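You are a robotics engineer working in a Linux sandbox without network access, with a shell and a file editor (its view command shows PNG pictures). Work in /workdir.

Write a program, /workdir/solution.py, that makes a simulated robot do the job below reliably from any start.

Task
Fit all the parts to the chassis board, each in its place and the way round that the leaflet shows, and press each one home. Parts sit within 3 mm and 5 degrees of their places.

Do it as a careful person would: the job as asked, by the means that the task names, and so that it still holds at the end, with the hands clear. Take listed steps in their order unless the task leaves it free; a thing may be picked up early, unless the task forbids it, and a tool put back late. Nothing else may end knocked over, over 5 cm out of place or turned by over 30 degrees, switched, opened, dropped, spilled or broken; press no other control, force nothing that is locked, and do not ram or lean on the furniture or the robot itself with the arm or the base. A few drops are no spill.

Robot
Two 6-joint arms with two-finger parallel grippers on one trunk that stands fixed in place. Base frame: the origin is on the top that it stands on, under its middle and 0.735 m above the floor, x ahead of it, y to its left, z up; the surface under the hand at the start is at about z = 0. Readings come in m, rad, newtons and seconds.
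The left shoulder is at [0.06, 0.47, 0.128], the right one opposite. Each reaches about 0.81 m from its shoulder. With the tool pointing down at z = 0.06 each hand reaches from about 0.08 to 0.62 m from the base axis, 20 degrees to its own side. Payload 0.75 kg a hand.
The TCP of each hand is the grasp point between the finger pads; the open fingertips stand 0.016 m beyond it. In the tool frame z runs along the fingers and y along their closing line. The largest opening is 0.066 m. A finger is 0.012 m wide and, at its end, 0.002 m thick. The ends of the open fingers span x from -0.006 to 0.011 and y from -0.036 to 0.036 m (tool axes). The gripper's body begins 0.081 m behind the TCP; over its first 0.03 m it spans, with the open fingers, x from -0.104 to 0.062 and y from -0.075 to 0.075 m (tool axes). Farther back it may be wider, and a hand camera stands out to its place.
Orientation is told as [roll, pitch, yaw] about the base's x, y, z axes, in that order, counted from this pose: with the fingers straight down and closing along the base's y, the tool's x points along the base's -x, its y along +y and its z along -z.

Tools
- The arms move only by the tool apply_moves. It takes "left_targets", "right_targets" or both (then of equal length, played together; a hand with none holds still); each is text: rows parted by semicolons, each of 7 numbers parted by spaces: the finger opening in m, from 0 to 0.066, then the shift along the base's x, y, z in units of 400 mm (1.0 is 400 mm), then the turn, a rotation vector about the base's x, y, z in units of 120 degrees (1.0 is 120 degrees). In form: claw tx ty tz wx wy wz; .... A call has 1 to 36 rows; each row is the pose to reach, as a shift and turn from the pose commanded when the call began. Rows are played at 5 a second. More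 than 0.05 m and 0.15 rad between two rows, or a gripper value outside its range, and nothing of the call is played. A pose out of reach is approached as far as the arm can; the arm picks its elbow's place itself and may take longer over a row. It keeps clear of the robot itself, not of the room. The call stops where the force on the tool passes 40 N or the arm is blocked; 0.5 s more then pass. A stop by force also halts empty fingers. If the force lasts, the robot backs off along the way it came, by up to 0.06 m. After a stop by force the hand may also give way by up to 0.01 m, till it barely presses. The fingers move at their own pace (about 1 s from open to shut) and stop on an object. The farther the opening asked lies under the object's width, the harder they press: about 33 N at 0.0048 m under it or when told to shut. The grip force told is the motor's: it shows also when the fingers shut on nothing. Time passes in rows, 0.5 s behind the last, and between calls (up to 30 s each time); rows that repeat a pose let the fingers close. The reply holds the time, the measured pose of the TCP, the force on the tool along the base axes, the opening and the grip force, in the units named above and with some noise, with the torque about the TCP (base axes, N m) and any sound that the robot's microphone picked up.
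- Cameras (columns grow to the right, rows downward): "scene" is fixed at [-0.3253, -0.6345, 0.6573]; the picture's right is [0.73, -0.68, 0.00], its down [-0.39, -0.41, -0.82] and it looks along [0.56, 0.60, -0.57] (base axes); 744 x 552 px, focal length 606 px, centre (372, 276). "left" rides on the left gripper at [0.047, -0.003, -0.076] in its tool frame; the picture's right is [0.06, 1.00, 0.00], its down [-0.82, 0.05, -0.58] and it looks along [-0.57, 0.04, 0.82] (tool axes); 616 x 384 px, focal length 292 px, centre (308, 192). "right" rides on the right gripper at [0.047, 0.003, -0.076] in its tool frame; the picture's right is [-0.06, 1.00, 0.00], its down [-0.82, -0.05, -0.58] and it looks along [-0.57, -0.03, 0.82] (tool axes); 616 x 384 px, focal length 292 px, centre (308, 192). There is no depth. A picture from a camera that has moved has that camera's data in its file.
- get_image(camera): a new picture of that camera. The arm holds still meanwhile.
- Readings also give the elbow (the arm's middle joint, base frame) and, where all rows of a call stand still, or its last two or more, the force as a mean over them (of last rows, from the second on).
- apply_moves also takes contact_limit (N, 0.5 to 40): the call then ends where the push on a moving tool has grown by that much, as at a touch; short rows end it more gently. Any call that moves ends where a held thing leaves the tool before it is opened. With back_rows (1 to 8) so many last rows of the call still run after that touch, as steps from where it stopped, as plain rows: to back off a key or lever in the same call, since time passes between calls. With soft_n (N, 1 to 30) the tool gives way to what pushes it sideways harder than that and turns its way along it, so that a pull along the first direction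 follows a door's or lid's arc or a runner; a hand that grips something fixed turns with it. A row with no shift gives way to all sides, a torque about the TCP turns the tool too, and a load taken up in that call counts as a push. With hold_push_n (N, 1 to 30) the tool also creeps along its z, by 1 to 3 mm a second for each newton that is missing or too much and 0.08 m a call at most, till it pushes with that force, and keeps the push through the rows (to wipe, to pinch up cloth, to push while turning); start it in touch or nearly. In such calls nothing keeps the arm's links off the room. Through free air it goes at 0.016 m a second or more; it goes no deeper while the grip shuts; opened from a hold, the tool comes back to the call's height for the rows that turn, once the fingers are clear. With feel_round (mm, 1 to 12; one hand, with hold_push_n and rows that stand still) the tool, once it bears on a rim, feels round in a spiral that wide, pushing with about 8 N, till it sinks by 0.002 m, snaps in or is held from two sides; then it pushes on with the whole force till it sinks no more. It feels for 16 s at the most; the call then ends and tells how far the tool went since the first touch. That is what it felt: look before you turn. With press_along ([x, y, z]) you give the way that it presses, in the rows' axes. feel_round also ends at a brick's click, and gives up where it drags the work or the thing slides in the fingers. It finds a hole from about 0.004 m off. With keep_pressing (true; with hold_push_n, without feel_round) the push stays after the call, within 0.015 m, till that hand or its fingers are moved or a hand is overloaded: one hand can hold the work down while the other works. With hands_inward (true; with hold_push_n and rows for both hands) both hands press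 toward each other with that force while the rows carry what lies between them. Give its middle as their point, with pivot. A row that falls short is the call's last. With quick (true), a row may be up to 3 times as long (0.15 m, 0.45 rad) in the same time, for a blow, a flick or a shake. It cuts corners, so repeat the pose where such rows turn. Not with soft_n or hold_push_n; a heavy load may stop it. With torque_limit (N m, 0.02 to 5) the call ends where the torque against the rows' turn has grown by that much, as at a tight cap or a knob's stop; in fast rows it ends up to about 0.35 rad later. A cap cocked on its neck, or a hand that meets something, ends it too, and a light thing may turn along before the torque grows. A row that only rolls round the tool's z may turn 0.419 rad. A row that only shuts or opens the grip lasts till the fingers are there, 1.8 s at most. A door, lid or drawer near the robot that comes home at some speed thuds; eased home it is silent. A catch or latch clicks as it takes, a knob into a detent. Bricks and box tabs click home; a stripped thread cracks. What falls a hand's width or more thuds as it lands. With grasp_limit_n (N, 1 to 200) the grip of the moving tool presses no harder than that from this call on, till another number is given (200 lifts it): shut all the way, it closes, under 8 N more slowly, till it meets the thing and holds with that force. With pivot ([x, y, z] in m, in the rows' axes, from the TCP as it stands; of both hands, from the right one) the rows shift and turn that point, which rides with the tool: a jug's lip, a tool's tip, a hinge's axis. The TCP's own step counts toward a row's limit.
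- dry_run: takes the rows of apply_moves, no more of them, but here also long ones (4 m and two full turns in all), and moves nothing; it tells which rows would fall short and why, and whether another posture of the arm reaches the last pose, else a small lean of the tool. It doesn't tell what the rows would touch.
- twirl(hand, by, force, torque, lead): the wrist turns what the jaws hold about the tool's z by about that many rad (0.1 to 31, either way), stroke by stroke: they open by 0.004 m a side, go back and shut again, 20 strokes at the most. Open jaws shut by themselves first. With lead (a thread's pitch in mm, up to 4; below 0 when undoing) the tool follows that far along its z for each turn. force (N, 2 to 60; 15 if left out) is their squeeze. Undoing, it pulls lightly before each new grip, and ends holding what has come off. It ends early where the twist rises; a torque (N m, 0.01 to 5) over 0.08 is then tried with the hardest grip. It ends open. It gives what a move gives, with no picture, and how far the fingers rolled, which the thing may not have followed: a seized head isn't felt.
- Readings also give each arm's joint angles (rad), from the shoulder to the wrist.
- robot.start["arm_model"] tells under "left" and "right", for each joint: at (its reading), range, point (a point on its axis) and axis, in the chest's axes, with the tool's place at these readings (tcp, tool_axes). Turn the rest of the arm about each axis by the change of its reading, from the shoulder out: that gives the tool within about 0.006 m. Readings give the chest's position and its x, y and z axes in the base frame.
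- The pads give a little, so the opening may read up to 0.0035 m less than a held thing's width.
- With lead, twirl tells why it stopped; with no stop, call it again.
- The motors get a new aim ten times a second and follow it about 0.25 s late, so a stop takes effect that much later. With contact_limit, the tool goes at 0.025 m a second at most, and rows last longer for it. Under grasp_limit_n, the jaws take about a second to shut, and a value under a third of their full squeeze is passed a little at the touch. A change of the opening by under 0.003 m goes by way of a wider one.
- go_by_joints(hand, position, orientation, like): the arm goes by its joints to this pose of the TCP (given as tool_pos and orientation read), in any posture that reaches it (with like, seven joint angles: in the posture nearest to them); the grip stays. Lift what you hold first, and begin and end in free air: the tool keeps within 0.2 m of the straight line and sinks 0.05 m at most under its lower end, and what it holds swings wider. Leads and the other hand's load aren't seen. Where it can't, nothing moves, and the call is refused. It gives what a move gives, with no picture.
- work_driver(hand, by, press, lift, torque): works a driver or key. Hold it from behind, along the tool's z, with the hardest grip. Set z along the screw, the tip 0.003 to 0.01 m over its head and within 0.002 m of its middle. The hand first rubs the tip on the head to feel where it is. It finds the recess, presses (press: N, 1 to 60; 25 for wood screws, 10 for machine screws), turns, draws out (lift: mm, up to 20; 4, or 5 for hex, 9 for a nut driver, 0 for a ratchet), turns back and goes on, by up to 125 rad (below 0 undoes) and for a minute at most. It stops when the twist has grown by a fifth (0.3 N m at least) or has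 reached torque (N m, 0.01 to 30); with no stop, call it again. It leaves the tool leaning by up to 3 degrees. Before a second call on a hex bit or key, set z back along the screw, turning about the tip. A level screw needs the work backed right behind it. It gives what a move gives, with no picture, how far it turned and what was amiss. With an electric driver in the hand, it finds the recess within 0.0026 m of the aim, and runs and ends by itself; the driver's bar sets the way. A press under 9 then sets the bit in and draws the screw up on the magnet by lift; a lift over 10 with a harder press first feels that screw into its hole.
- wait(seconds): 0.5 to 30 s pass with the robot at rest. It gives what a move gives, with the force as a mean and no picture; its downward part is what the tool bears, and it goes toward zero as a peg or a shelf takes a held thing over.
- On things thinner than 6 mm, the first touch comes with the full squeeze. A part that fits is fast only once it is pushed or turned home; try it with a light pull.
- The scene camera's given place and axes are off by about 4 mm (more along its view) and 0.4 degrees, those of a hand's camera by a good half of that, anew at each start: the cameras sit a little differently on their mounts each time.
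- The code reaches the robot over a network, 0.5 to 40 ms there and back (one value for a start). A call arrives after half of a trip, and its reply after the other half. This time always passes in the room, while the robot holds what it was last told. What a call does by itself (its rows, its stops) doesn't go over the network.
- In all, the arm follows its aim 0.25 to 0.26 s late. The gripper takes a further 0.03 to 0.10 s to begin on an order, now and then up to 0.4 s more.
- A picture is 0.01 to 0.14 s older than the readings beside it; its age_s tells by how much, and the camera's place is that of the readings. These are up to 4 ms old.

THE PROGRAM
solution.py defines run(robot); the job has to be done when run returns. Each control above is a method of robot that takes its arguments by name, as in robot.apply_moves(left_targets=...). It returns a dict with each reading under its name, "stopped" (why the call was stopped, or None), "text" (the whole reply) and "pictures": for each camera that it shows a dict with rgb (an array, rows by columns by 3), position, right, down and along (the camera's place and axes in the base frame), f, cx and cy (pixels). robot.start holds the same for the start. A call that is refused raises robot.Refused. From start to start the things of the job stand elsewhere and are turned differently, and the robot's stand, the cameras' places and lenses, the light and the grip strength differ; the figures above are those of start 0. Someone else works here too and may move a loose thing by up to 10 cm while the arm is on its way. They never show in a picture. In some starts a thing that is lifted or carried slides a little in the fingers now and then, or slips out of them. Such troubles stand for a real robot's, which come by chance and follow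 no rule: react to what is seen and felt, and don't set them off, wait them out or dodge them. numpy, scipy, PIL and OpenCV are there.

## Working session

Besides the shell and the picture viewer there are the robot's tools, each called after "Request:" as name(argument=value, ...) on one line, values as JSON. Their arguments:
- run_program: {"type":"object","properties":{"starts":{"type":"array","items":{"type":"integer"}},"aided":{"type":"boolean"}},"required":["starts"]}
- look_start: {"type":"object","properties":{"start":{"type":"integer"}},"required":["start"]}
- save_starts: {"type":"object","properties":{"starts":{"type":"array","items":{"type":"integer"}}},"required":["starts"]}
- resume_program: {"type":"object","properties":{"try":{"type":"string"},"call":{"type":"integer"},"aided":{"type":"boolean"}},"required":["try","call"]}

Start 0 reads:
t: 0.0
left_tool_pos: [0.3216, 0.1461, 0.2277]
left_orientation: [0.016, 0.014, -0.005]
left_ft_force: [-0.3, 0.4, -0.1]
left_moment: [-0.03, -0.03, -0.05]
left_width: 0.0659
left_gripper_force: 0.0
left_joint angles: [0.892, 0.211, 0.0, 1.297, 0.0, 1.655, 0.887]
left_elbow: [0.136, 0.3761, 0.4089]
right_tool_pos: [0.3286, -0.1254, 0.2266]
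right_orientation: [-0.017, 0.015, 0.007]
right_ft_force: [0.5, 0.0, 0.0]
right_moment: [0.0, 0.03, 0.0]
right_width: 0.0659
right_gripper_force: 0.1
right_joint angles: [0.908, 0.291, 0.0, 1.187, 0.002, 1.688, 0.901]
right_elbow: [0.1478, -0.357, 0.3979]
chest position: [0.0, -0.0001, 0.1281]
chest axes: [[1.0, -0.0002, 0.0], [0.0002, 1.0, 0.0], [0.0, 0.0, 1.0]]
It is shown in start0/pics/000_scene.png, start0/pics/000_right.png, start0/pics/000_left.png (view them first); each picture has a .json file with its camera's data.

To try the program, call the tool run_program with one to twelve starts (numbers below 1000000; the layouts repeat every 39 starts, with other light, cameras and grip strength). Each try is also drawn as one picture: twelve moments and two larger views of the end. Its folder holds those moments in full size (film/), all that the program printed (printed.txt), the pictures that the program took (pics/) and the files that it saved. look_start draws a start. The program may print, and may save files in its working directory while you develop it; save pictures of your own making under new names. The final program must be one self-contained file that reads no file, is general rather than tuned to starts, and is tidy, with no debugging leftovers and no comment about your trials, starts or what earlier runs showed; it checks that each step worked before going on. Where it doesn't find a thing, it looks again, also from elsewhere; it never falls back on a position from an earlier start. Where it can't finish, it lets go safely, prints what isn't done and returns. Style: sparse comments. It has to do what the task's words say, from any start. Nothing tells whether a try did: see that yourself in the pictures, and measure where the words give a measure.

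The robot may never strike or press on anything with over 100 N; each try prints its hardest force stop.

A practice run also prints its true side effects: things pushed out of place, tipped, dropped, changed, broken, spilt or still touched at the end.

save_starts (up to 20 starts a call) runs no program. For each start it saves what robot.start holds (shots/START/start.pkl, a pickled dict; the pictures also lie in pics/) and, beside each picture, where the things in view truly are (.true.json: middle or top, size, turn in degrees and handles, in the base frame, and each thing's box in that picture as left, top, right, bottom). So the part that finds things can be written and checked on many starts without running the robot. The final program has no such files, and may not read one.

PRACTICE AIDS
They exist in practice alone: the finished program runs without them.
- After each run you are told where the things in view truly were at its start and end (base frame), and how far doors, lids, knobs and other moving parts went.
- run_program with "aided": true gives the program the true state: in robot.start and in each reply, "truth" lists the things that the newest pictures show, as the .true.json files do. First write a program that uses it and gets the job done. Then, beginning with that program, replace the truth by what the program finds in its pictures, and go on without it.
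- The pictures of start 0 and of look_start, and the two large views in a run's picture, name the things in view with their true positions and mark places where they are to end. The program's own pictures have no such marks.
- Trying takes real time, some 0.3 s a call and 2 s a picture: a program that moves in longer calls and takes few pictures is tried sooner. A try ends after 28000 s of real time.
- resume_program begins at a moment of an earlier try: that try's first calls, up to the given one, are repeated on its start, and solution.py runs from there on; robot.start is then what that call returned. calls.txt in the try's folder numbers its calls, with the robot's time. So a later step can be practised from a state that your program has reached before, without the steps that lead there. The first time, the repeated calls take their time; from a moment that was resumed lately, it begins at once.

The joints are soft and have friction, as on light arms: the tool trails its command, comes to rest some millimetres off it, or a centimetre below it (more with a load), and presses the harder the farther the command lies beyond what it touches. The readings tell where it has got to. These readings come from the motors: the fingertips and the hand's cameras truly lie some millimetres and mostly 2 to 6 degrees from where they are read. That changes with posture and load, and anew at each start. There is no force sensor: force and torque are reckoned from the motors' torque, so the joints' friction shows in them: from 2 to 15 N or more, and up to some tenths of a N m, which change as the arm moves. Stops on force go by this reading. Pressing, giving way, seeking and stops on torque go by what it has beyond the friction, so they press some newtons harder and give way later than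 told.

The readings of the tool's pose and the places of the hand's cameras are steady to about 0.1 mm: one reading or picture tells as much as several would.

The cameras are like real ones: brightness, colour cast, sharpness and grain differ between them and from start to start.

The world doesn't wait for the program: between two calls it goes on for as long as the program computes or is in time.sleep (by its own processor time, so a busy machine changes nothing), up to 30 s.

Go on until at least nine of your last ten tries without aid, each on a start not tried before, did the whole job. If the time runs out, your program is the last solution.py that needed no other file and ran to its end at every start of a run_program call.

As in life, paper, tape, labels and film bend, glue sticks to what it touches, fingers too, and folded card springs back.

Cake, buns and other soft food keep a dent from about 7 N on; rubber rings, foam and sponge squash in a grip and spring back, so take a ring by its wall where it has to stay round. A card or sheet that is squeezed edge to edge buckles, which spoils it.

```bash
cd /workdir; ls -laR . | head -50; cat start0/pics/*.json; nproc; python3 -V
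```

```text
.:
total 16
drwxr-xr-x  4 agent agent 4096 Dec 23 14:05 .
drwxr-xr-x 22 root  root  4096 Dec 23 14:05 ..
drwxr-xr-x  2 agent agent 4096 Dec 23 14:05 pics
drwxr-xr-x  3 agent agent 4096 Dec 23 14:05 start0

./pics:
total 8
drwxr-xr-x 2 agent agent 4096 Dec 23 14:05 .
drwxr-xr-x 4 agent agent 4096 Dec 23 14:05 ..

./start0:
total 12
drwxr-xr-x 3 agent agent 4096 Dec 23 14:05 .
drwxr-xr-x 4 agent agent 4096 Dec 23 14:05 ..
drwxr-xr-x 2 agent agent 4096 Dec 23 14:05 pics

./start0/pics:
total 1356
drwxr-xr-x 2 agent agent   4096 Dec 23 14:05 .
drwxr-xr-x 3 agent agent   4096 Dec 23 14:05 ..
-rw-r--r-- 1 agent agent    198 Jan  1  1970 000_left.json
-rw-r--r-- 1 agent agent 337283 Jan  1  1970 000_left.png
-rw-r--r-- 1 agent agent    201 Jan  1  1970 000_right.json
-rw-r--r-- 1 agent agent 331405 Jan  1  1970 000_right.png
-rw-r--r-- 1 agent agent    200 Jan  1  1970 000_scene.json
-rw-r--r-- 1 agent agent 695792 Jan  1  1970 000_scene.png
{"position": [0.2758, 0.1421, 0.3035], "right": [-0.0549, 0.9984, 0.0179], "down": [0.8249, 0.0353, 0.5641], "along": [0.5625, 0.0458, -0.8255], "f": 291.5, "cx": 308.0, "cy": 192.0, "age_s": 0.033}{"position": [0.2835, -0.1224, 0.3039], "right": [0.0518, 0.9984, -0.0187], "down": [0.8261, -0.0324, 0.5626], "along": [0.5612, -0.0445, -0.8265], "f": 291.5, "cx": 308.0, "cy": 192.0, "age_s": 0.024}{"position": [-0.3253, -0.6345, 0.6573], "right": [0.7292, -0.6843, 0.0], "down": [-0.3873, -0.4127, -0.8244], "along": [0.5642, 0.6012, -0.5659], "f": 606.2, "cx": 372.0, "cy": 276.0, "age_s": 0.119}2
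Python 3.13.15
```

View /workdir/start0/pics/000_scene.png

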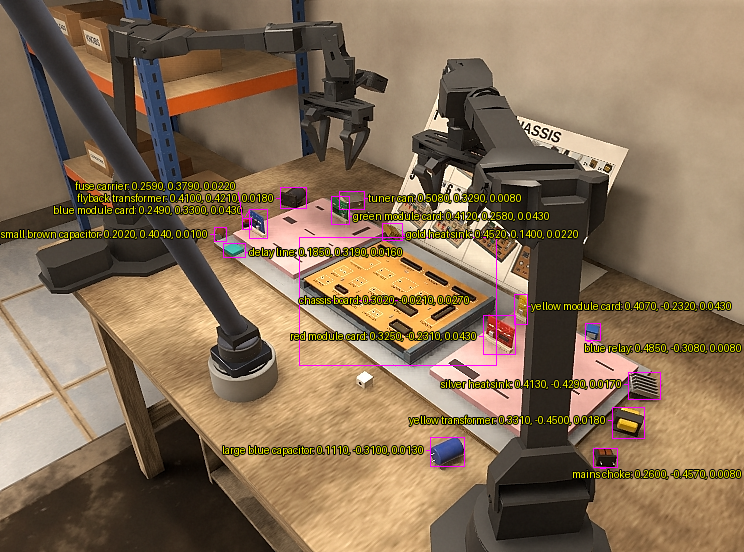

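View /workdir/start0/pics/000_right.png

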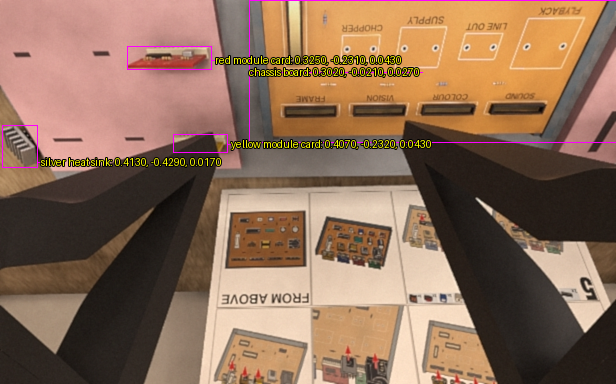

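View /workdir/start0/pics/000_left.png

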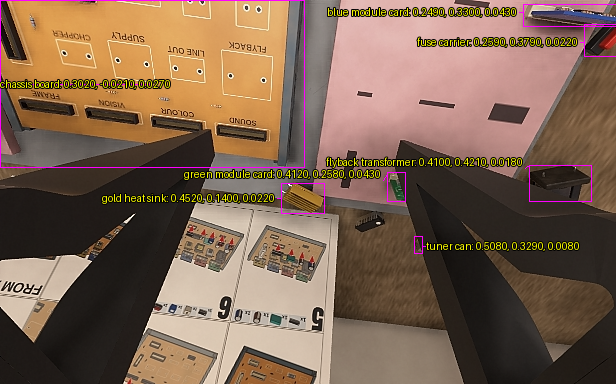

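Request:
save_starts(starts=[0,1,2,3,4,5,6,7,8,9,10,11,12,13,14,15,16,17,18,19])

```text
shots/0: start.pkl, pics/000_scene.true.json, pics/000_right.true.json, pics/000_left.true.json
shots/1: start.pkl, pics/000_scene.true.json, pics/000_right.true.json, pics/000_left.true.json
shots/2: start.pkl, pics/000_scene.true.json, pics/000_right.true.json, pics/000_left.true.json
shots/3: start.pkl, pics/000_scene.true.json, pics/000_right.true.json, pics/000_left.true.json
shots/4: start.pkl, pics/000_scene.true.json, pics/000_right.true.json, pics/000_left.true.json
shots/5: start.pkl, pics/000_scene.true.json, pics/000_right.true.json, pics/000_left.true.json
shots/6: start.pkl, pics/000_scene.true.json, pics/000_right.true.json, pics/000_left.true.json
shots/7: start.pkl, pics/000_scene.true.json, pics/000_right.true.json, pics/000_left.true.json
shots/8: start.pkl, pics/000_scene.true.json, pics/000_right.true.json, pics/000_left.true.json
shots/9: start.pkl, pics/000_scene.true.json, pics/000_right.true.json, pics/000_left.true.json
shots/10: start.pkl, pics/000_scene.true.json, pics/000_right.true.json, pics/000_left.true.json
shots/11: start.pkl, pics/000_scene.true.json, pics/000_right.true.json, pics/000_left.true.json
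shots/12: start.pkl, pics/000_scene.true.json, pics/000_right.true.json, pics/000_left.true.json
shots/13: start.pkl, pics/000_scene.true.json, pics/000_right.true.json, pics/000_left.true.json
shots/14: start.pkl, pics/000_scene.true.json, pics/000_right.true.json, pics/000_left.true.json
shots/15: start.pkl, pics/000_scene.true.json, pics/000_right.true.json, pics/000_left.true.json
shots/16: start.pkl, pics/000_scene.true.json, pics/000_right.true.json, pics/000_left.true.json
shots/17: start.pkl, pics/000_scene.true.json, pics/000_right.true.json, pics/000_left.true.json
shots/18: start.pkl, pics/000_scene.true.json, pics/000_right.true.json, pics/000_left.true.json
shots/19: start.pkl, pics/000_scene.true.json, pics/000_right.true.json, pics/000_left.true.json
```

Request:
look_start(start=1)

```text
t: 0.0
left_tool_pos: [0.3207, 0.148, 0.2271]
left_orientation: [0.018, 0.014, -0.005]
left_ft_force: [0.1, 0.2, 0.6]
left_moment: [-0.01, -0.02, -0.01]
left_width: 0.066
left_gripper_force: 0.0
left_joint angles: [0.89, 0.206, 0.0, 1.309, 0.0, 1.651, 0.883]
left_elbow: [0.1349, 0.377, 0.41]
right_tool_pos: [0.3306, -0.1208, 0.2268]
right_orientation: [-0.018, 0.014, 0.007]
right_ft_force: [0.3, 0.3, 0.4]
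right_moment: [0.01, -0.01, -0.01]
right_width: 0.066
right_gripper_force: 0.1
right_joint angles: [0.911, 0.309, 0.0, 1.159, 0.002, 1.696, 0.904]
right_elbow: [0.1511, -0.3529, 0.3961]
chest position: [-0.0001, -0.0, 0.1279]
chest axes: [[1.0, -0.0002, 0.0], [0.0002, 1.0, 0.0], [0.0, 0.0, 1.0]]
pictures: runs/002_start1/pics/000_scene.png, runs/002_start1/pics/000_right.png, runs/002_start1/pics/000_left.png
```

```bash
cd /workdir; ls -R shots/0 runs; cat shots/0/pics/000_scene.true.json; echo; cat shots/0/pics/000_left.true.json; python3 -c "
import pickle
d=pickle.load(open('shots/0/start.pkl','rb'))
for k,v in d.items():
    if k!='pictures': print(k, repr(v))
print({k:{a:(b if a!='rgb' else b.shape) for a,b in v.items()} for k,v in d['pictures'].items()})
"; pip list 2>/dev/null; free -g; which gcc g++ cc clang
```

```text
runs:
002_start1

runs/002_start1:
pics

runs/002_start1/pics:
000_left.json
000_left.png
000_right.json
000_right.png
000_scene.json
000_scene.png

shots/0:
pics
start.pkl

shots/0/pics:
000_left.json
000_left.png
000_left.true.json
000_right.json
000_right.png
000_right.true.json
000_scene.json
000_scene.png
000_scene.true.json
{"time_s": 0.0, "things": [{"name": "chassis board", "centre": [0.302, -0.021, 0.027], "size": [0.286, 0.21, 0.032], "yaw": -91.0, "tilt": 0, "foot_top_z": [0.011, 0.043], "box": [299, 237, 496, 365]}, {"name": "green module card", "centre": [0.412, 0.258, 0.043], "size": [0.052, 0.009, 0.052], "yaw": -91.0, "tilt": 0, "foot_top_z": [0.018, 0.069], "box": [331, 196, 349, 224]}, {"name": "red module card", "centre": [0.325, -0.231, 0.043], "size": [0.052, 0.009, 0.052], "yaw": -91.0, "tilt": 0, "foot_top_z": [0.018, 0.069], "box": [483, 315, 515, 354]}, {"name": "blue module card", "centre": [0.249, 0.33, 0.043], "size":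 [0.052, 0.009, 0.052], "yaw": -91.0, "tilt": 0, "foot_top_z": [0.018, 0.069], "box": [249, 209, 267, 238]}, {"name": "yellow module card", "centre": [0.407, -0.232, 0.043], "size": [0.052, 0.009, 0.052], "yaw": -91.0, "tilt": 0, "foot_top_z": [0.018, 0.069], "box": [514, 294, 527, 324]}, {"name": "flyback transformer", "centre": [0.41, 0.421, 0.018], "size": [0.042, 0.035, 0.06], "yaw": 111.0, "tilt": 90, "foot_top_z": [0.0, 0.035], "box": [280, 187, 306, 208]}, {"name": "silver heat sink", "centre": [0.413, -0.429, 0.017], "size": [0.028, 0.017, 0.046], "yaw": 39.0, "tilt": 112, "foot_top_z": [-0.004, 0.038], "box": [628, 372, 660, 399]}, {"name": "yellow transformer", "centre": [0.331, -0.45, 0.018], "size": [0.034, 0.028, 0.038], "yaw": -67.0, "tilt": 22, "foot_top_z": [-0.005, 0.04], "box": [612, 407, 644, 438]}, {"name": "gold heat sink", "centre": [0.452, 0.14, 0.022], "size": [0.028, 0.017, 0.046], "yaw": 156.0, "tilt": 90, "foot_top_z": [0.008, 0.037], "box": [382, 223, 402, 240]}, {"name": "tuner can", "centre": [0.508, 0.329, 0.008], "size": [0.016, 0.063, 0.046], "yaw": 158.0, "tilt": 90, "foot_top_z": [0.0, 0.016], "box": [339, 191, 364, 209]}, {"name": "large blue capacitor", "centre": [0.111, -0.31, 0.013], "size": [0.024, 0.025, 0.044], "yaw": 76.0, "tilt": 90, "foot_top_z": [-0.003, 0.028], "box": [430, 437, 464, 466]}, {"name": "small brown capacitor", "centre": [0.202, 0.404, 0.01], "size": [0.02, 0.02, 0.034], "yaw": -44.0, "tilt": 90, "foot_top_z": [0.0, 0.02], "box": [214, 227, 226, 241]}, {"name": "delay line", "centre": [0.185, 0.319, 0.016], "size": [0.034, 0.009, 0.034], "yaw": -86.0, "tilt": 90, "foot_top_z": [0.011, 0.02], "box": [223, 243, 245, 257]}, {"name": "mains choke", "centre": [0.26, -0.457, 0.008], "size": [0.024, 0.018, 0.028], "yaw":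 134.0, "tilt": 98, "foot_top_z": [-0.002, 0.019], "box": [593, 448, 617, 467]}, {"name": "fuse carrier", "centre": [0.259, 0.379, 0.022], "size": [0.027, 0.011, 0.022], "yaw": 159.0, "tilt": 0, "foot_top_z": [0.011, 0.034], "box": [242, 218, 251, 229]}, {"name": "blue relay", "centre": [0.485, -0.308, 0.008], "size": [0.02, 0.016, 0.027], "yaw": -67.0, "tilt": 90, "foot_top_z": [0.0, 0.016], "box": [585, 323, 600, 340]}]}
{"time_s": 0.0, "things": [{"name": "chassis board", "centre": [0.302, -0.021, 0.027], "size": [0.286, 0.21, 0.032], "yaw": -91.0, "tilt": 0, "foot_top_z": [0.011, 0.043], "box": [0, 0, 304, 167]}, {"name": "green module card", "centre": [0.412, 0.258, 0.043], "size": [0.052, 0.009, 0.052], "yaw": -91.0, "tilt": 0, "foot_top_z": [0.018, 0.069], "box": [387, 172, 405, 201]}, {"name": "red module card", "centre": [0.325, -0.231, 0.043], "size": [0.052, 0.009, 0.052], "yaw": -91.0, "tilt": 0, "foot_top_z": [0.018, 0.069]}, {"name": "blue module card", "centre": [0.249, 0.33, 0.043], "size": [0.052, 0.009, 0.052], "yaw": -91.0, "tilt": 0, "foot_top_z": [0.018, 0.069], "box": [523, 4, 616, 26]}, {"name": "yellow module card", "centre": [0.407, -0.232, 0.043], "size": [0.052, 0.009, 0.052], "yaw": -91.0, "tilt": 0, "foot_top_z": [0.018, 0.069]}, {"name": "flyback transformer", "centre": [0.41, 0.421, 0.018], "size": [0.042, 0.035, 0.06], "yaw": 111.0, "tilt": 90, "foot_top_z": [0.0, 0.035], "box": [529, 165, 591, 201]}, {"name": "silver heat sink", "centre": [0.413, -0.429, 0.017], "size": [0.028, 0.017, 0.046], "yaw": 39.0, "tilt": 112, "foot_top_z": [-0.004, 0.038]}, {"name": "yellow transformer", "centre": [0.331, -0.45, 0.018], "size": [0.034, 0.028, 0.038], "yaw": -67.0, "tilt": 22, "foot_top_z": [-0.005, 0.04]}, {"name": "gold heat sink", "centre": [0.452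, 0.14, 0.022], "size": [0.028, 0.017, 0.046], "yaw": 156.0, "tilt": 90, "foot_top_z": [0.008, 0.037], "box": [281, 183, 324, 213]}, {"name": "tuner can", "centre": [0.508, 0.329, 0.008], "size": [0.016, 0.063, 0.046], "yaw": 158.0, "tilt": 90, "foot_top_z": [0.0, 0.016], "box": [414, 236, 422, 253]}, {"name": "large blue capacitor", "centre": [0.111, -0.31, 0.013], "size": [0.024, 0.025, 0.044], "yaw": 76.0, "tilt": 90, "foot_top_z": [-0.003, 0.028]}, {"name": "small brown capacitor", "centre": [0.202, 0.404, 0.01], "size": [0.02, 0.02, 0.034], "yaw": -44.0, "tilt": 90, "foot_top_z": [0.0, 0.02]}, {"name": "delay line", "centre": [0.185, 0.319, 0.016], "size": [0.034, 0.009, 0.034], "yaw": -86.0, "tilt": 90, "foot_top_z": [0.011, 0.02]}, {"name": "mains choke", "centre": [0.26, -0.457, 0.008], "size": [0.024, 0.018, 0.028], "yaw": 134.0, "tilt": 98, "foot_top_z": [-0.002, 0.019]}, {"name": "fuse carrier", "centre": [0.259, 0.379, 0.022], "size": [0.027, 0.011, 0.022], "yaw": 159.0, "tilt": 0, "foot_top_z": [0.011, 0.034], "box": [584, 24, 616, 56]}, {"name": "blue relay", "centre": [0.485, -0.308, 0.008], "size": [0.02, 0.016, 0.027], "yaw": -67.0, "tilt": 90, "foot_top_z": [0.0, 0.016]}]}stopped None
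text 't: 0.0\nleft_tool_pos: [0.3216, 0.1461, 0.2277]\nleft_orientation: [0.016, 0.014, -0.005]\nleft_ft_force: [-0.3, 0.4, -0.1]\nleft_moment: [-0.03, -0.03, -0.05]\nleft_width: 0.0659\nleft_gripper_force: 0.0\nleft_joint angles: [0.892, 0.211, 0.0, 1.297, 0.0, 1.655, 0.887]\nleft_elbow: [0.136, 0.3761, 0.4089]\nright_tool_pos: [0.3286, -0.1254, 0.2266]\nright_orientation: [-0.017, 0.015, 0.007]\nright_ft_force: [0.5, 0.0, 0.0]\nright_moment: [0.0, 0.03, 0.0]\nright_width: 0.0659\nright_gripper_force: 0.1\nright_joint angles: [0.908, 0.291, 0.0, 1.187, 0.002, 1.688, 0.901]\nright_elbow: [0.1478, -0.357, 0.3979]\nchest position: [0.0, -0.0001, 0.1281]\nchest axes: [[1.0, -0.0002, 0.0], [0.0002, 1.0, 0.0], [0.0, 0.0, 1.0]]'
t 0.0
left_tool_pos [0.3216, 0.1461, 0.2277]
left_orientation [0.016, 0.014, -0.005]
left_ft_force [-0.3, 0.4, -0.1]
left_moment [-0.03, -0.03, -0.05]
left_width 0.0659
left_gripper_force 0.0
left_joint angles [0.892, 0.211, 0.0, 1.297, 0.0, 1.655, 0.887]
left_elbow [0.136, 0.3761, 0.4089]
right_tool_pos [0.3286, -0.1254, 0.2266]
right_orientation [-0.017, 0.015, 0.007]
right_ft_force [0.5, 0.0, 0.0]
right_moment [0.0, 0.03, 0.0]
right_width 0.0659
right_gripper_force 0.1
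right_joint angles [0.908, 0.291, 0.0, 1.187, 0.002, 1.688, 0.901]
right_elbow [0.1478, -0.357, 0.3979]
chest position [0.0, -0.0001, 0.1281]
chest axes [[1.0, -0.0002, 0.0], [0.0002, 1.0, 0.0], [0.0, 0.0, 1.0]]
arm_model {'left': {'at': [0.89151, 0.21188, 0.0, 1.29748, 0.00052, 1.65387, 0.88593], 'range': [[-3.05433, 3.05433], [-1.81514, 1.22173], [0.0, 0.0], [0.03491, 3.10669], [-3.05433, 3.05433], [-1.8326, 2.19911], [-3.05433, 3.05433]], 'point': [[0.06, 0.47, -0.048], [0.06, 0.47, 0.0], [0.06, 0.47, 0.0], [0.1362, 0.3756, 0.2808], [0.2616, 0.2203, 0.2931], [0.3243, 0.1427, 0.2993], [0.3229, 0.1444, 0.1945]], 'axis': [[0.0, 0.0, -1.0], [0.778, 0.6282, 0.0], [0.0, 0.0, 0.0], [0.778, 0.6282, 0.0], [-0.6271, 0.7765, -0.0615], [0.778, 0.6282, -0.0005], [0.014, -0.0165, 0.9998]], 'slides': [False, False, False, False, False, False, False], 'tcp': [0.3216, 0.146, 0.0996], 'tool_axes': [[-0.9999, 0.0047, 0.0133], [0.0049, 0.9999, 0.0164], [-0.0132, 0.0165, -0.9998]]}, 'right': {'at': [0.90827, 0.2906, 0.0, 1.18665, 0.00105, 1.68843, 0.89989], 'range': [[-3.05433, 3.05433], [-1.81514, 1.22173], [0.0, 0.0], [0.03491, 3.10669], [-3.05433, 3.05433], [-1.8326, 2.19911], [-3.05433, 3.05433]], 'point': [[0.06, -0.47, -0.048], [0.06, -0.47, 0.0], [0.06, -0.47, 0.0], [0.148, -0.3572, 0.2704], [0.2705, -0.2003, 0.2891], [0.3317, -0.1218, 0.2984], [0.3301, -0.1237, 0.1937]], 'axis': [[0.0, 0.0, 1.0], [-0.7884, 0.6152, 0.0], [0.0, 0.0, 0.0], [-0.7884, 0.6152, 0.0], [0.6125, 0.785, 0.0934], [-0.7885, 0.6151, 0.0011], [-0.0157, -0.0183, -0.9997]], 'slides': [False, False, False, False, False, False, False], 'tcp': [0.3287, -0.1254, 0.0987], 'tool_axes': [[-0.9999, -0.0074, 0.015], [-0.0077, 0.9998, -0.0182], [-0.0149, -0.0183, -0.9997]]}}
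{'scene': {'position': array([-0.3253, -0.6345,  0.6573]), 'right': array([ 0.7292, -0.6843,  0.    ]), 'down': array([-0.3873, -0.4127, -0.8244]), 'along': array([ 0.5642,  0.6012, -0.5659]), 'f': 606.2, 'cx': 372.0, 'cy': 276.0, 'age_s': 0.119, 'rgb': (552, 744, 3)}, 'right': {'position': array([ 0.2835, -0.1224,  0.3039]), 'right': array([ 0.0518,  0.9984, -0.0187]), 'down': array([ 0.8261, -0.0324,  0.5626]), 'along': array([ 0.5612, -0.0445, -0.8265]), 'f': 291.5, 'cx': 308.0, 'cy': 192.0, 'age_s': 0.024, 'rgb': (384, 616, 3)}, 'left': {'position': array([0.2758, 0.1421, 0.3035]), 'right': array([-0.0549,  0.9984,  0.0179]), 'down': array([0.8249, 0.0353, 0.5641]), 'along': array([ 0.5625,  0.0458, -0.8255]), 'f': 291.5, 'cx': 308.0, 'cy': 192.0, 'age_s': 0.033, 'rgb': (384, 616, 3)}}
               total        used        free      shared  buff/cache   available
Mem:               3           0           3           0           0           3
Swap:              0           0           0which: no gcc in (/usr/local/sbin:/usr/local/bin:/usr/sbin:/usr/bin:/sbin:/bin)
which: no g++ in (/usr/local/sbin:/usr/local/bin:/usr/sbin:/usr/bin:/sbin:/bin)
which: no cc in (/usr/local/sbin:/usr/local/bin:/usr/sbin:/usr/bin:/sbin:/bin)
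which: no clang in (/usr/local/sbin:/usr/local/bin:/usr/sbin:/usr/bin:/sbin:/bin)
```

View /workdir/runs/002_start1/pics/000_scene.png

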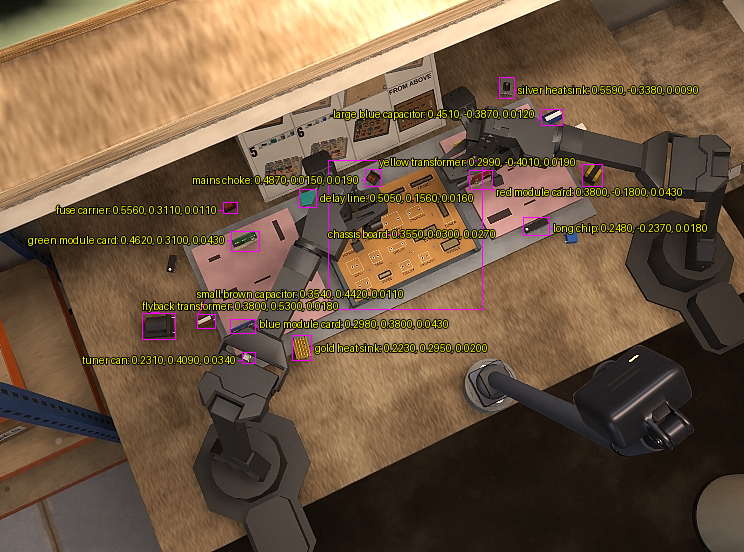

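Request:
save_starts(starts=[20,21,22,23,24,25,26,27,28,29,30,31,32,33,34,35,36,37,38,39])

```text
shots/20: start.pkl, pics/000_scene.true.json, pics/000_right.true.json, pics/000_left.true.json
shots/21: start.pkl, pics/000_scene.true.json, pics/000_right.true.json, pics/000_left.true.json
shots/22: start.pkl, pics/000_scene.true.json, pics/000_right.true.json, pics/000_left.true.json
shots/23: start.pkl, pics/000_scene.true.json, pics/000_right.true.json, pics/000_left.true.json
shots/24: start.pkl, pics/000_scene.true.json, pics/000_right.true.json, pics/000_left.true.json
shots/25: start.pkl, pics/000_scene.true.json, pics/000_right.true.json, pics/000_left.true.json
shots/26: start.pkl, pics/000_scene.true.json, pics/000_right.true.json, pics/000_left.true.json
shots/27: start.pkl, pics/000_scene.true.json, pics/000_right.true.json, pics/000_left.true.json
shots/28: start.pkl, pics/000_scene.true.json, pics/000_right.true.json, pics/000_left.true.json
shots/29: start.pkl, pics/000_scene.true.json, pics/000_right.true.json, pics/000_left.true.json
shots/30: start.pkl, pics/000_scene.true.json, pics/000_right.true.json, pics/000_left.true.json
shots/31: start.pkl, pics/000_scene.true.json, pics/000_right.true.json, pics/000_left.true.json
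shots/32: start.pkl, pics/000_scene.true.json, pics/000_right.true.json, pics/000_left.true.json
shots/33: start.pkl, pics/000_scene.true.json, pics/000_right.true.json, pics/000_left.true.json
shots/34: start.pkl, pics/000_scene.true.json, pics/000_right.true.json, pics/000_left.true.json
shots/35: start.pkl, pics/000_scene.true.json, pics/000_right.true.json, pics/000_left.true.json
shots/36: start.pkl, pics/000_scene.true.json, pics/000_right.true.json, pics/000_left.true.json
shots/37: start.pkl, pics/000_scene.true.json, pics/000_right.true.json, pics/000_left.true.json
shots/38: start.pkl, pics/000_scene.true.json, pics/000_right.true.json, pics/000_left.true.json
shots/39: start.pkl, pics/000_scene.true.json, pics/000_right.true.json, pics/000_left.true.json
```

```bash
cd /workdir; python3 -c "
import numpy,scipy,cv2,PIL;print(numpy.__version__,scipy.__version__,cv2.__version__,PIL.__version__)
import pkgutil;print([m.name for m in pkgutil.iter_modules() if 'site-packages' in str(m.module_finder)])
"
cat > survey.py <<'E'
import json,glob,collections,numpy as np
D=collections.defaultdict(dict)
for s in range(40):
    for c in ['scene','left','right']:
        for t in json.load(open(f'shots/{s}/pics/000_{c}.true.json'))['things']:
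            D[t['name']][s]=t
for n,d in D.items():
    C=np.array([t['centre'] for t in d.values()])
    print(n,len(d),set(tuple(t['size']) for t in d.values()),C.min(0),C.max(0))
    print('    tilt',sorted(collections.Counter(t['tilt'] for t in d.values()).items()), set(k for t in d.values() for k in t))
E
python3 survey.py
```

```text
2.3.5 1.16.1 4.12.0 12.3.0
['OpenGL', 'PIL', 'absl', 'etils', 'fsspec', 'glfw', 'importlib_resources', 'mujoco', 'numpy', 'scipy', 'typing_extensions', 'zipp']
chassis board 40 {(0.286, 0.21, 0.032)} [ 0.302 -0.12   0.027] [0.387 0.121 0.027]
    tilt [(0, 40)] {'name', 'foot_top_z', 'centre', 'box', 'yaw', 'tilt', 'size'}
green module card 40 {(0.052, 0.009, 0.052)} [0.412 0.16  0.043] [0.462 0.36  0.043]
    tilt [(0, 40)] {'name', 'foot_top_z', 'centre', 'box', 'yaw', 'tilt', 'size'}
red module card 40 {(0.052, 0.009, 0.052)} [ 0.325 -0.33   0.043] [ 0.38  -0.13   0.043]
    tilt [(0, 40)] {'name', 'foot_top_z', 'centre', 'box', 'yaw', 'tilt', 'size'}
blue module card 40 {(0.052, 0.009, 0.052)} [0.248 0.23  0.043] [0.298 0.43  0.043]
    tilt [(0, 40)] {'name', 'foot_top_z', 'centre', 'yaw', 'tilt', 'size'}
yellow module card 40 {(0.052, 0.009, 0.052)} [ 0.407 -0.33   0.043] [ 0.462 -0.13   0.043]
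    tilt [(0, 40)] {'name', 'foot_top_z', 'centre', 'box', 'yaw', 'tilt', 'size'}
flyback transformer 40 {(0.042, 0.035, 0.06)} [0.146 0.159 0.017] [0.596 0.537 0.047]
    tilt [(0, 2), (13, 2), (19, 2), (21, 1), (29, 1), (59, 1), (69, 1), (90, 20), (92, 9), (105, 1)] {'name', 'foot_top_z', 'centre', 'box', 'yaw', 'tilt', 'size'}
silver heat sink 38 {(0.028, 0.017, 0.046)} [ 0.189 -0.569  0.009] [ 0.575 -0.02   0.04 ]
    tilt [(0, 1), (34, 1), (48, 1), (50, 1), (53, 1), (61, 1), (63, 1), (71, 1), (75, 1), (76, 1), (81, 1), (90, 21), (106, 1), (108, 1), (111, 1), (112, 2), (152, 1)] {'name', 'foot_top_z', 'centre', 'box', 'yaw', 'tilt', 'size'}
yellow transformer 40 {(0.034, 0.028, 0.038)} [ 0.124 -0.522  0.014] [ 0.577 -0.084  0.03 ]
    tilt [(0, 10), (22, 8), (23, 1), (39, 1), (90, 7), (92, 12), (180, 1)] {'name', 'foot_top_z', 'centre', 'box', 'yaw', 'tilt', 'size'}
gold heat sink 39 {(0.028, 0.017, 0.046)} [0.172 0.074 0.009] [0.548 0.522 0.04 ]
    tilt [(0, 1), (33, 1), (39, 1), (42, 1), (53, 1), (59, 1), (61, 1), (66, 1), (72, 1), (78, 1), (90, 24), (104, 1), (105, 1), (107, 3)] {'name', 'foot_top_z', 'centre', 'box', 'yaw', 'tilt', 'size'}
tuner can 39 {(0.016, 0.063, 0.046)} [ 0.213 -0.077  0.008] [0.577 0.514 0.04 ]
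    tilt [(0, 26), (8, 1), (9, 1), (90, 9), (100, 1), (103, 1)] {'name', 'foot_top_z', 'centre', 'box', 'yaw', 'tilt', 'size'}
large blue capacitor 39 {(0.024, 0.025, 0.044)} [ 0.111 -0.494  0.012] [ 0.554 -0.006  0.04 ]
    tilt [(0, 2), (8, 1), (26, 1), (59, 1), (70, 1), (72, 1), (75, 1), (77, 1), (90, 27), (91, 1), (180, 2)] {'name', 'foot_top_z', 'centre', 'box', 'yaw', 'tilt', 'size'}
small brown capacitor 36 {(0.02, 0.02, 0.034)} [0.17  0.092 0.01 ] [0.57  0.499 0.034]
    tilt [(0, 2), (55, 2), (58, 1), (64, 1), (90, 26), (91, 1), (94, 3)] {'name', 'foot_top_z', 'centre', 'box', 'yaw', 'tilt', 'size'}
delay line 40 {(0.034, 0.009, 0.034)} [0.148 0.139 0.005] [0.57  0.466 0.034]
    tilt [(0, 1), (10, 1), (56, 1), (63, 2), (64, 1), (66, 1), (70, 1), (77, 1), (90, 28), (106, 1), (118, 1), (180, 1)] {'name', 'foot_top_z', 'centre', 'box', 'yaw', 'tilt', 'size'}
mains choke 40 {(0.024, 0.018, 0.028)} [ 0.171 -0.562  0.008] [0.559 0.086 0.032]
    tilt [(0, 2), (32, 1), (35, 1), (59, 1), (74, 1), (90, 5), (98, 22), (101, 1), (104, 1), (105, 1), (130, 1), (158, 1), (180, 2)] {'name', 'foot_top_z', 'centre', 'box', 'yaw', 'tilt', 'size'}
fuse carrier 38 {(0.027, 0.011, 0.022)} [0.187 0.    0.006] [0.559 0.517 0.022]
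    tilt [(0, 30), (90, 8)] {'name', 'foot_top_z', 'centre', 'box', 'yaw', 'tilt', 'size'}
blue relay 13 {(0.02, 0.016, 0.027)} [ 0.153 -0.415  0.008] [ 0.556 -0.132  0.031]
    tilt [(0, 1), (37, 1), (63, 1), (90, 10)] {'name', 'foot_top_z', 'centre', 'box', 'yaw', 'tilt', 'size'}
long chip 38 {(0.052, 0.015, 0.014)} [ 0.138 -0.515  0.007] [0.554 0.07  0.025]
    tilt [(0, 29), (7, 1), (18, 1), (20, 1), (26, 1), (90, 5)] {'name', 'foot_top_z', 'centre', 'box', 'yaw', 'tilt', 'size'}
```

```bash
cd /workdir; mkdir -p tmp; python3 -c "
from PIL import Image
for k in range(0,40,6):
    M=Image.new('RGB',(744*3,552*2))
    for i in range(6):
        if k+i<40: M.paste(Image.open(f'shots/{k+i}/pics/000_scene.png'),(744*(i%3),552*(i//3)))
    M.save(f'tmp/m{k//6}.png')
"
```

```text
(no output)
```

View /workdir/tmp/m0.png

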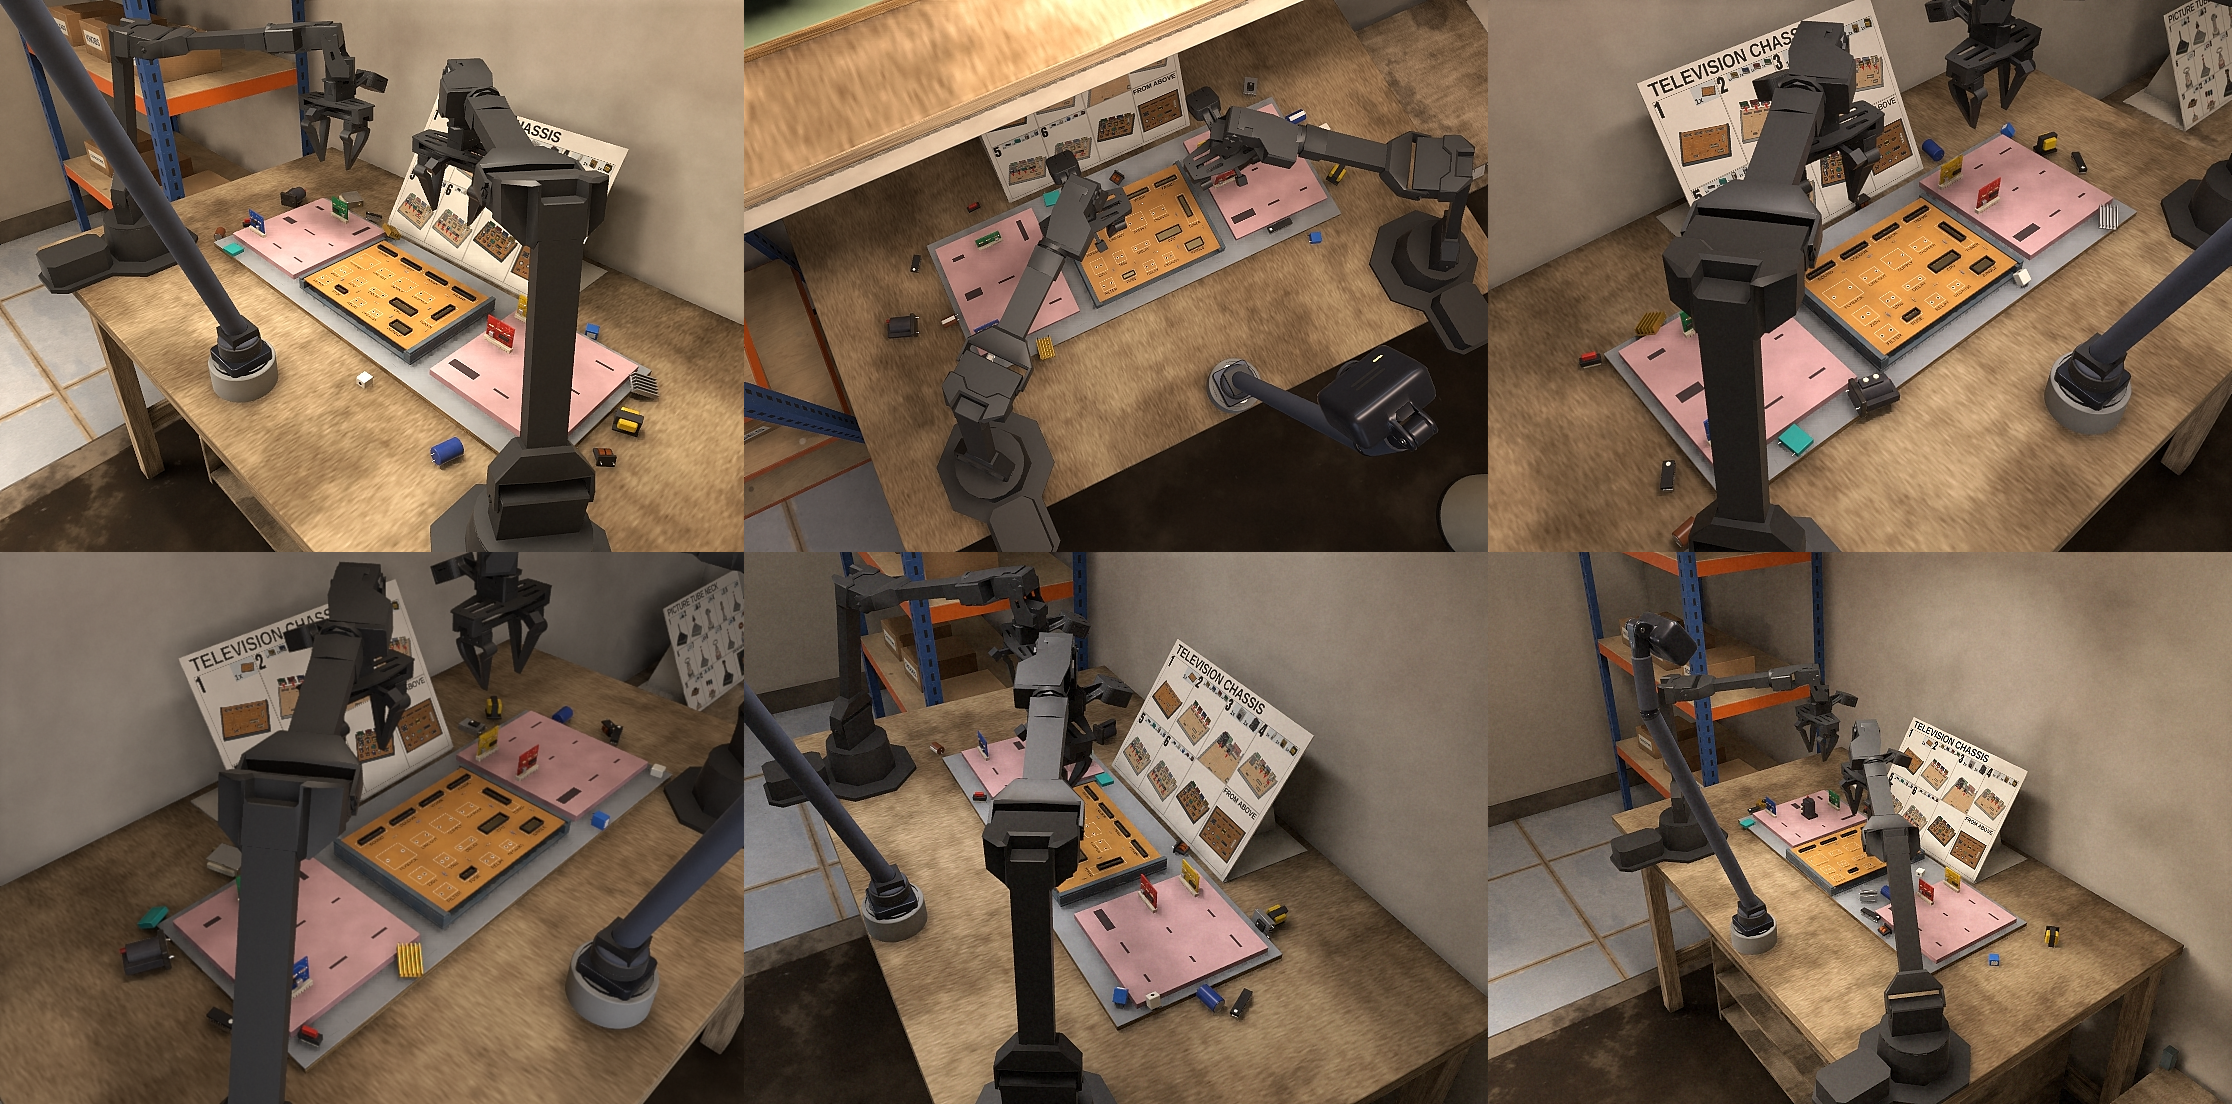

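```bash
cd /workdir; mkdir -p dev; cat > dev/base0.py <<'E'
import numpy as np, pickle, time, cv2, sys, os
from scipy.spatial.transform import Rotation as Rot
R0=np.diag([-1.,1,-1])
def rpy2R(o): return Rot.from_euler('xyz',o).as_matrix()@R0
class B:
    def __init__(s,robot):
        s.r=robot; s.last=robot.start; s.log=[]
        s.cp={h:np.array(s.last[h+'_tool_pos']) for h in('left','right')}
        s.cR={h:rpy2R(s.last[h+'_orientation']) for h in('left','right')}
        s.w={h:0.066 for h in('left','right')}
        s.rec('start',{},s.last)
    def rec(s,name,kw,rep):
        s.log.append((name,kw,rep))
    def call(s,name,**kw):
        rep=getattr(s.r,name)(**kw)
        s.rec(name,kw,rep)
        if 'left_tool_pos' in rep: s.last=rep
        return rep
    def save(s): pickle.dump(s.log,open('log.pkl','wb'))
    def move(s,h,p=None,R=None,w=None,step=0.04,hold=0,**kw):
        p=s.cp[h] if p is None else np.array(p,float); R=s.cR[h] if R is None else R
        if w is not None: s.w[h]=w
        d=p-s.cp[h]; rv=Rot.from_matrix(R@s.cR[h].T).as_rotvec()
        n=int(max(1,np.ceil(np.linalg.norm(d)/step),np.ceil(np.linalg.norm(rv)/0.13)))
        rows=[[s.w[h],*(d*k/n/0.4),*(rv*k/n/np.radians(120))] for k in list(range(1,n+1))+[n]*hold]
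        rep=s.call('apply_moves',**{h+'_targets':';'.join(' '.join('%.6f'%v for v in r) for r in rows)},**kw)
        s.cp[h]=p; s.cR[h]=R
        print(h,'cmd',p.round(4),'got',rep[h+'_tool_pos'],rep[h+'_orientation'],rep[h+'_ft_force'],rep['stopped'],list(rep.get('pictures',{})))
        return rep
    def pic(s,c): return s.call('get_image',camera=c)
E
cat dev/base0.py > solution.py; cat >> solution.py <<'E'
def run(robot):
    b=B(robot); d=np.radians
    print([a for a in dir(robot) if not a.startswith('_')])
    try:
        rep=b.move('right',[0.3,-0.35,0.25]); print(rep['text']); print(rep.keys())
        b.move('left',[0.33,0.06,0.25],rpy2R([0,d(-20),0]))
        rep=b.pic('left'); print(rep['text']); print(rep.keys())
        for y in (0.11,0.02,-0.07,-0.16):
            b.move('left',[0.44,y,0.17],rpy2R([0,d(-30),0])); b.pic('left')
            b.move('left',[0.43,y,0.085],rpy2R([0,d(-20),0])); b.pic('left')
        for p in ([0.25,-0.02,0.16],[0.21,0.04,0.075],[0.29,0.04,0.075],[0.21,-0.09,0.075],[0.29,-0.09,0.075]):
            b.move('left',p,rpy2R([0,d(30),0])); b.pic('left')
        b.pic('scene')
    finally: b.save()
E
```

```text
(no output)
```

Request:
run_program(starts=[0], aided=true)

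```text
start 0: the program ran to its end; ended at 17 s after 30 calls; force stops 2, the hardest at 47 N; side effects: none; picture: runs/004_start0/film.png
truly, at the start (base frame, m): chassis board middle [0.302, -0.021, 0.027], turned -91.0 degrees; green module card middle [0.412, 0.258, 0.043], turned -91.0 degrees; red module card middle [0.325, -0.231, 0.043], turned -91.0 degrees; blue module card middle [0.249, 0.33, 0.043], turned -91.0 degrees; yellow module card middle [0.407, -0.232, 0.043], turned -91.0 degrees; flyback transformer middle [0.41, 0.421, 0.018], turned 111.0 degrees; silver heat sink middle [0.413, -0.429, 0.017], turned 39.0 degrees; yellow transformer middle [0.331, -0.45, 0.018], turned -67.0 degrees; gold heat sink middle [0.452, 0.14, 0.022], turned 156.0 degrees; tuner can middle [0.508, 0.329, 0.008], turned 158.0 degrees; large blue capacitor middle [0.111, -0.31, 0.013], turned 76.0 degrees; small brown capacitor middle [0.202, 0.404, 0.01], turned -44.0 degrees; delay line middle [0.185, 0.319, 0.016], turned -86.0 degrees; mains choke middle [0.26, -0.457, 0.008], turned 134.0 degrees; fuse carrier middle [0.259, 0.379, 0.022], turned 159.0 degrees; blue relay middle [0.485, -0.308, 0.008], turned -67.0 degrees
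truly, at the end (base frame, m): chassis board middle [0.296, -0.018, 0.027], turned -89.0 degrees; green module card middle [0.408, 0.26, 0.043], turned -90.0 degrees; red module card middle [0.323, -0.23, 0.043], turned -90.0 degrees; blue module card middle [0.244, 0.331, 0.043], turned -90.0 degrees; yellow module card middle [0.405, -0.23, 0.043], turned -90.0 degrees; flyback transformer middle [0.41, 0.421, 0.018], turned 111.0 degrees; silver heat sink middle [0.413, -0.429, 0.016], turned 40.0 degrees; yellow transformer middle [0.331, -0.45, 0.018], turned -67.0 degrees; gold heat sink middle [0.449, 0.142, 0.022], turned 156.0 degrees; tuner can middle [0.508, 0.329, 0.008], turned 158.0 degrees; large blue capacitor middle [0.111, -0.31, 0.013], turned 76.0 degrees; small brown capacitor middle [0.202, 0.404, 0.01], turned -44.0 degrees; delay line middle [0.18, 0.32, 0.016], turned -86.0 degrees; mains choke middle [0.26, -0.457, 0.008], turned 134.0 degrees; fuse carrier middle [0.255, 0.379, 0.022], turned 159.0 degrees; blue relay middle [0.485, -0.308, 0.008], turned -67.0 degrees
379, -0.4809, 0.433]
right joints allow a turn about the tool's z of: [2.618, -3.491]
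chest position: [0.0, -0.0001, 0.1281]
chest axes: [[1.0, 0.0, 0.0], [0.0, 1.0, 0.0], [0.0, 0.0, 1.0]]
dict_keys(['stopped', 'text', 't', 'left_tool_pos', 'left_orientation', 'left_ft_force', 'left_moment', 'left_width', 'left_gripper_force', 'left_joint angles', 'left_elbow', 'right_tool_pos', 'right_orientation', 'right_ft_force', 'right_moment', 'right_width', 'right_gripper_force', 'right_joint angles', 'right_elbow', "right joints allow a turn about the tool's z of", 'chest position', 'chest axes', 'truth', 'pictures'])
left cmd [0.33 0.06 0.25] got [0.3294, 0.0621, 0.2487] [0.012, -0.341, -0.016] [-2.8, 5.5, -2.4] None []
taken
dict_keys(['stopped', 'text', 'taken', 'truth', 'pictures'])
left cmd [0.44 0.11 0.17] got [0.4398, 0.1134, 0.171] [-0.007, -0.52, -0.002] [1.3, -0.3, 2.0] None []
left cmd [0.43  0.11  0.085] got [0.428, 0.1118, 0.087] [-0.009, -0.359, -0.002] [0.5, -1.0, 2.1] None []
left cmd [0.44 0.02 0.17] got [0.4387, 0.0229, 0.1656] [0.002, -0.518, -0.009] [-4.6, 6.1, -2.6] None []
left cmd [0.43  0.02  0.085] got [0.4302, 0.0197, 0.0872] [-0.003, -0.36, -0.007] [0.7, -0.3, 1.3] None []
left cmd [ 0.44 -0.07  0.17] got [0.435, -0.0288, 0.1231] [0.02, -0.438, -0.016] [-0.5, 1.3, -0.2] None []
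left cmd [ 0.43  -0.07   0.085] got [0.4233, -0.0321, 0.0507] [-0.003, -0.283, -0.002] [0.3, -0.5, 1.3] None []
left cmd [ 0.44 -0.16  0.17] got [0.4273, -0.0375, 0.0552] [-0.003, -0.295, 0.007] [-0.8, 2.2, 1.6] None []
left cmd [ 0.43  -0.16   0.085] got [0.4245, -0.0367, 0.0177] [-0.036, -0.178, 0.017] [-3.9, 6.8, 29.8] None []
left cmd [ 0.25 -0.02  0.16] got [0.4282, -0.0376, 0.0394] [-0.115, -0.173, 0.01] [-5.1, 6.8, 0.2] stopped in row 3 (left hand): the force on the tool passed its limit at 40 N (the readings are from after the stop); the commanded pose is now the measured one []
left cmd [0.21  0.04  0.075] got [0.4244, -0.0217, 0.0495] [-0.27, -0.284, 0.028] [-3.9, 4.7, 0.4] stopped in row 3 (left hand): the force on the tool passed its limit at 47 N (the readings are from after the stop); the commanded pose is now the measured one []
left cmd [0.29  0.04  0.075] got [0.504, -0.022, 0.0491] [-0.262, -0.279, 0.031] [-5.6, 6.5, 0.5] None []
left cmd [ 0.21  -0.09   0.075] got [0.4871, -0.0479, 0.0451] [-0.265, -0.283, 0.019] [0.4, 0.2, 0.4] None []
left cmd [ 0.29  -0.09   0.075] got [0.4885, -0.0489, 0.0529] [-0.279, -0.292, 0.024] [-1.2, 2.6, 0.7] None []
```

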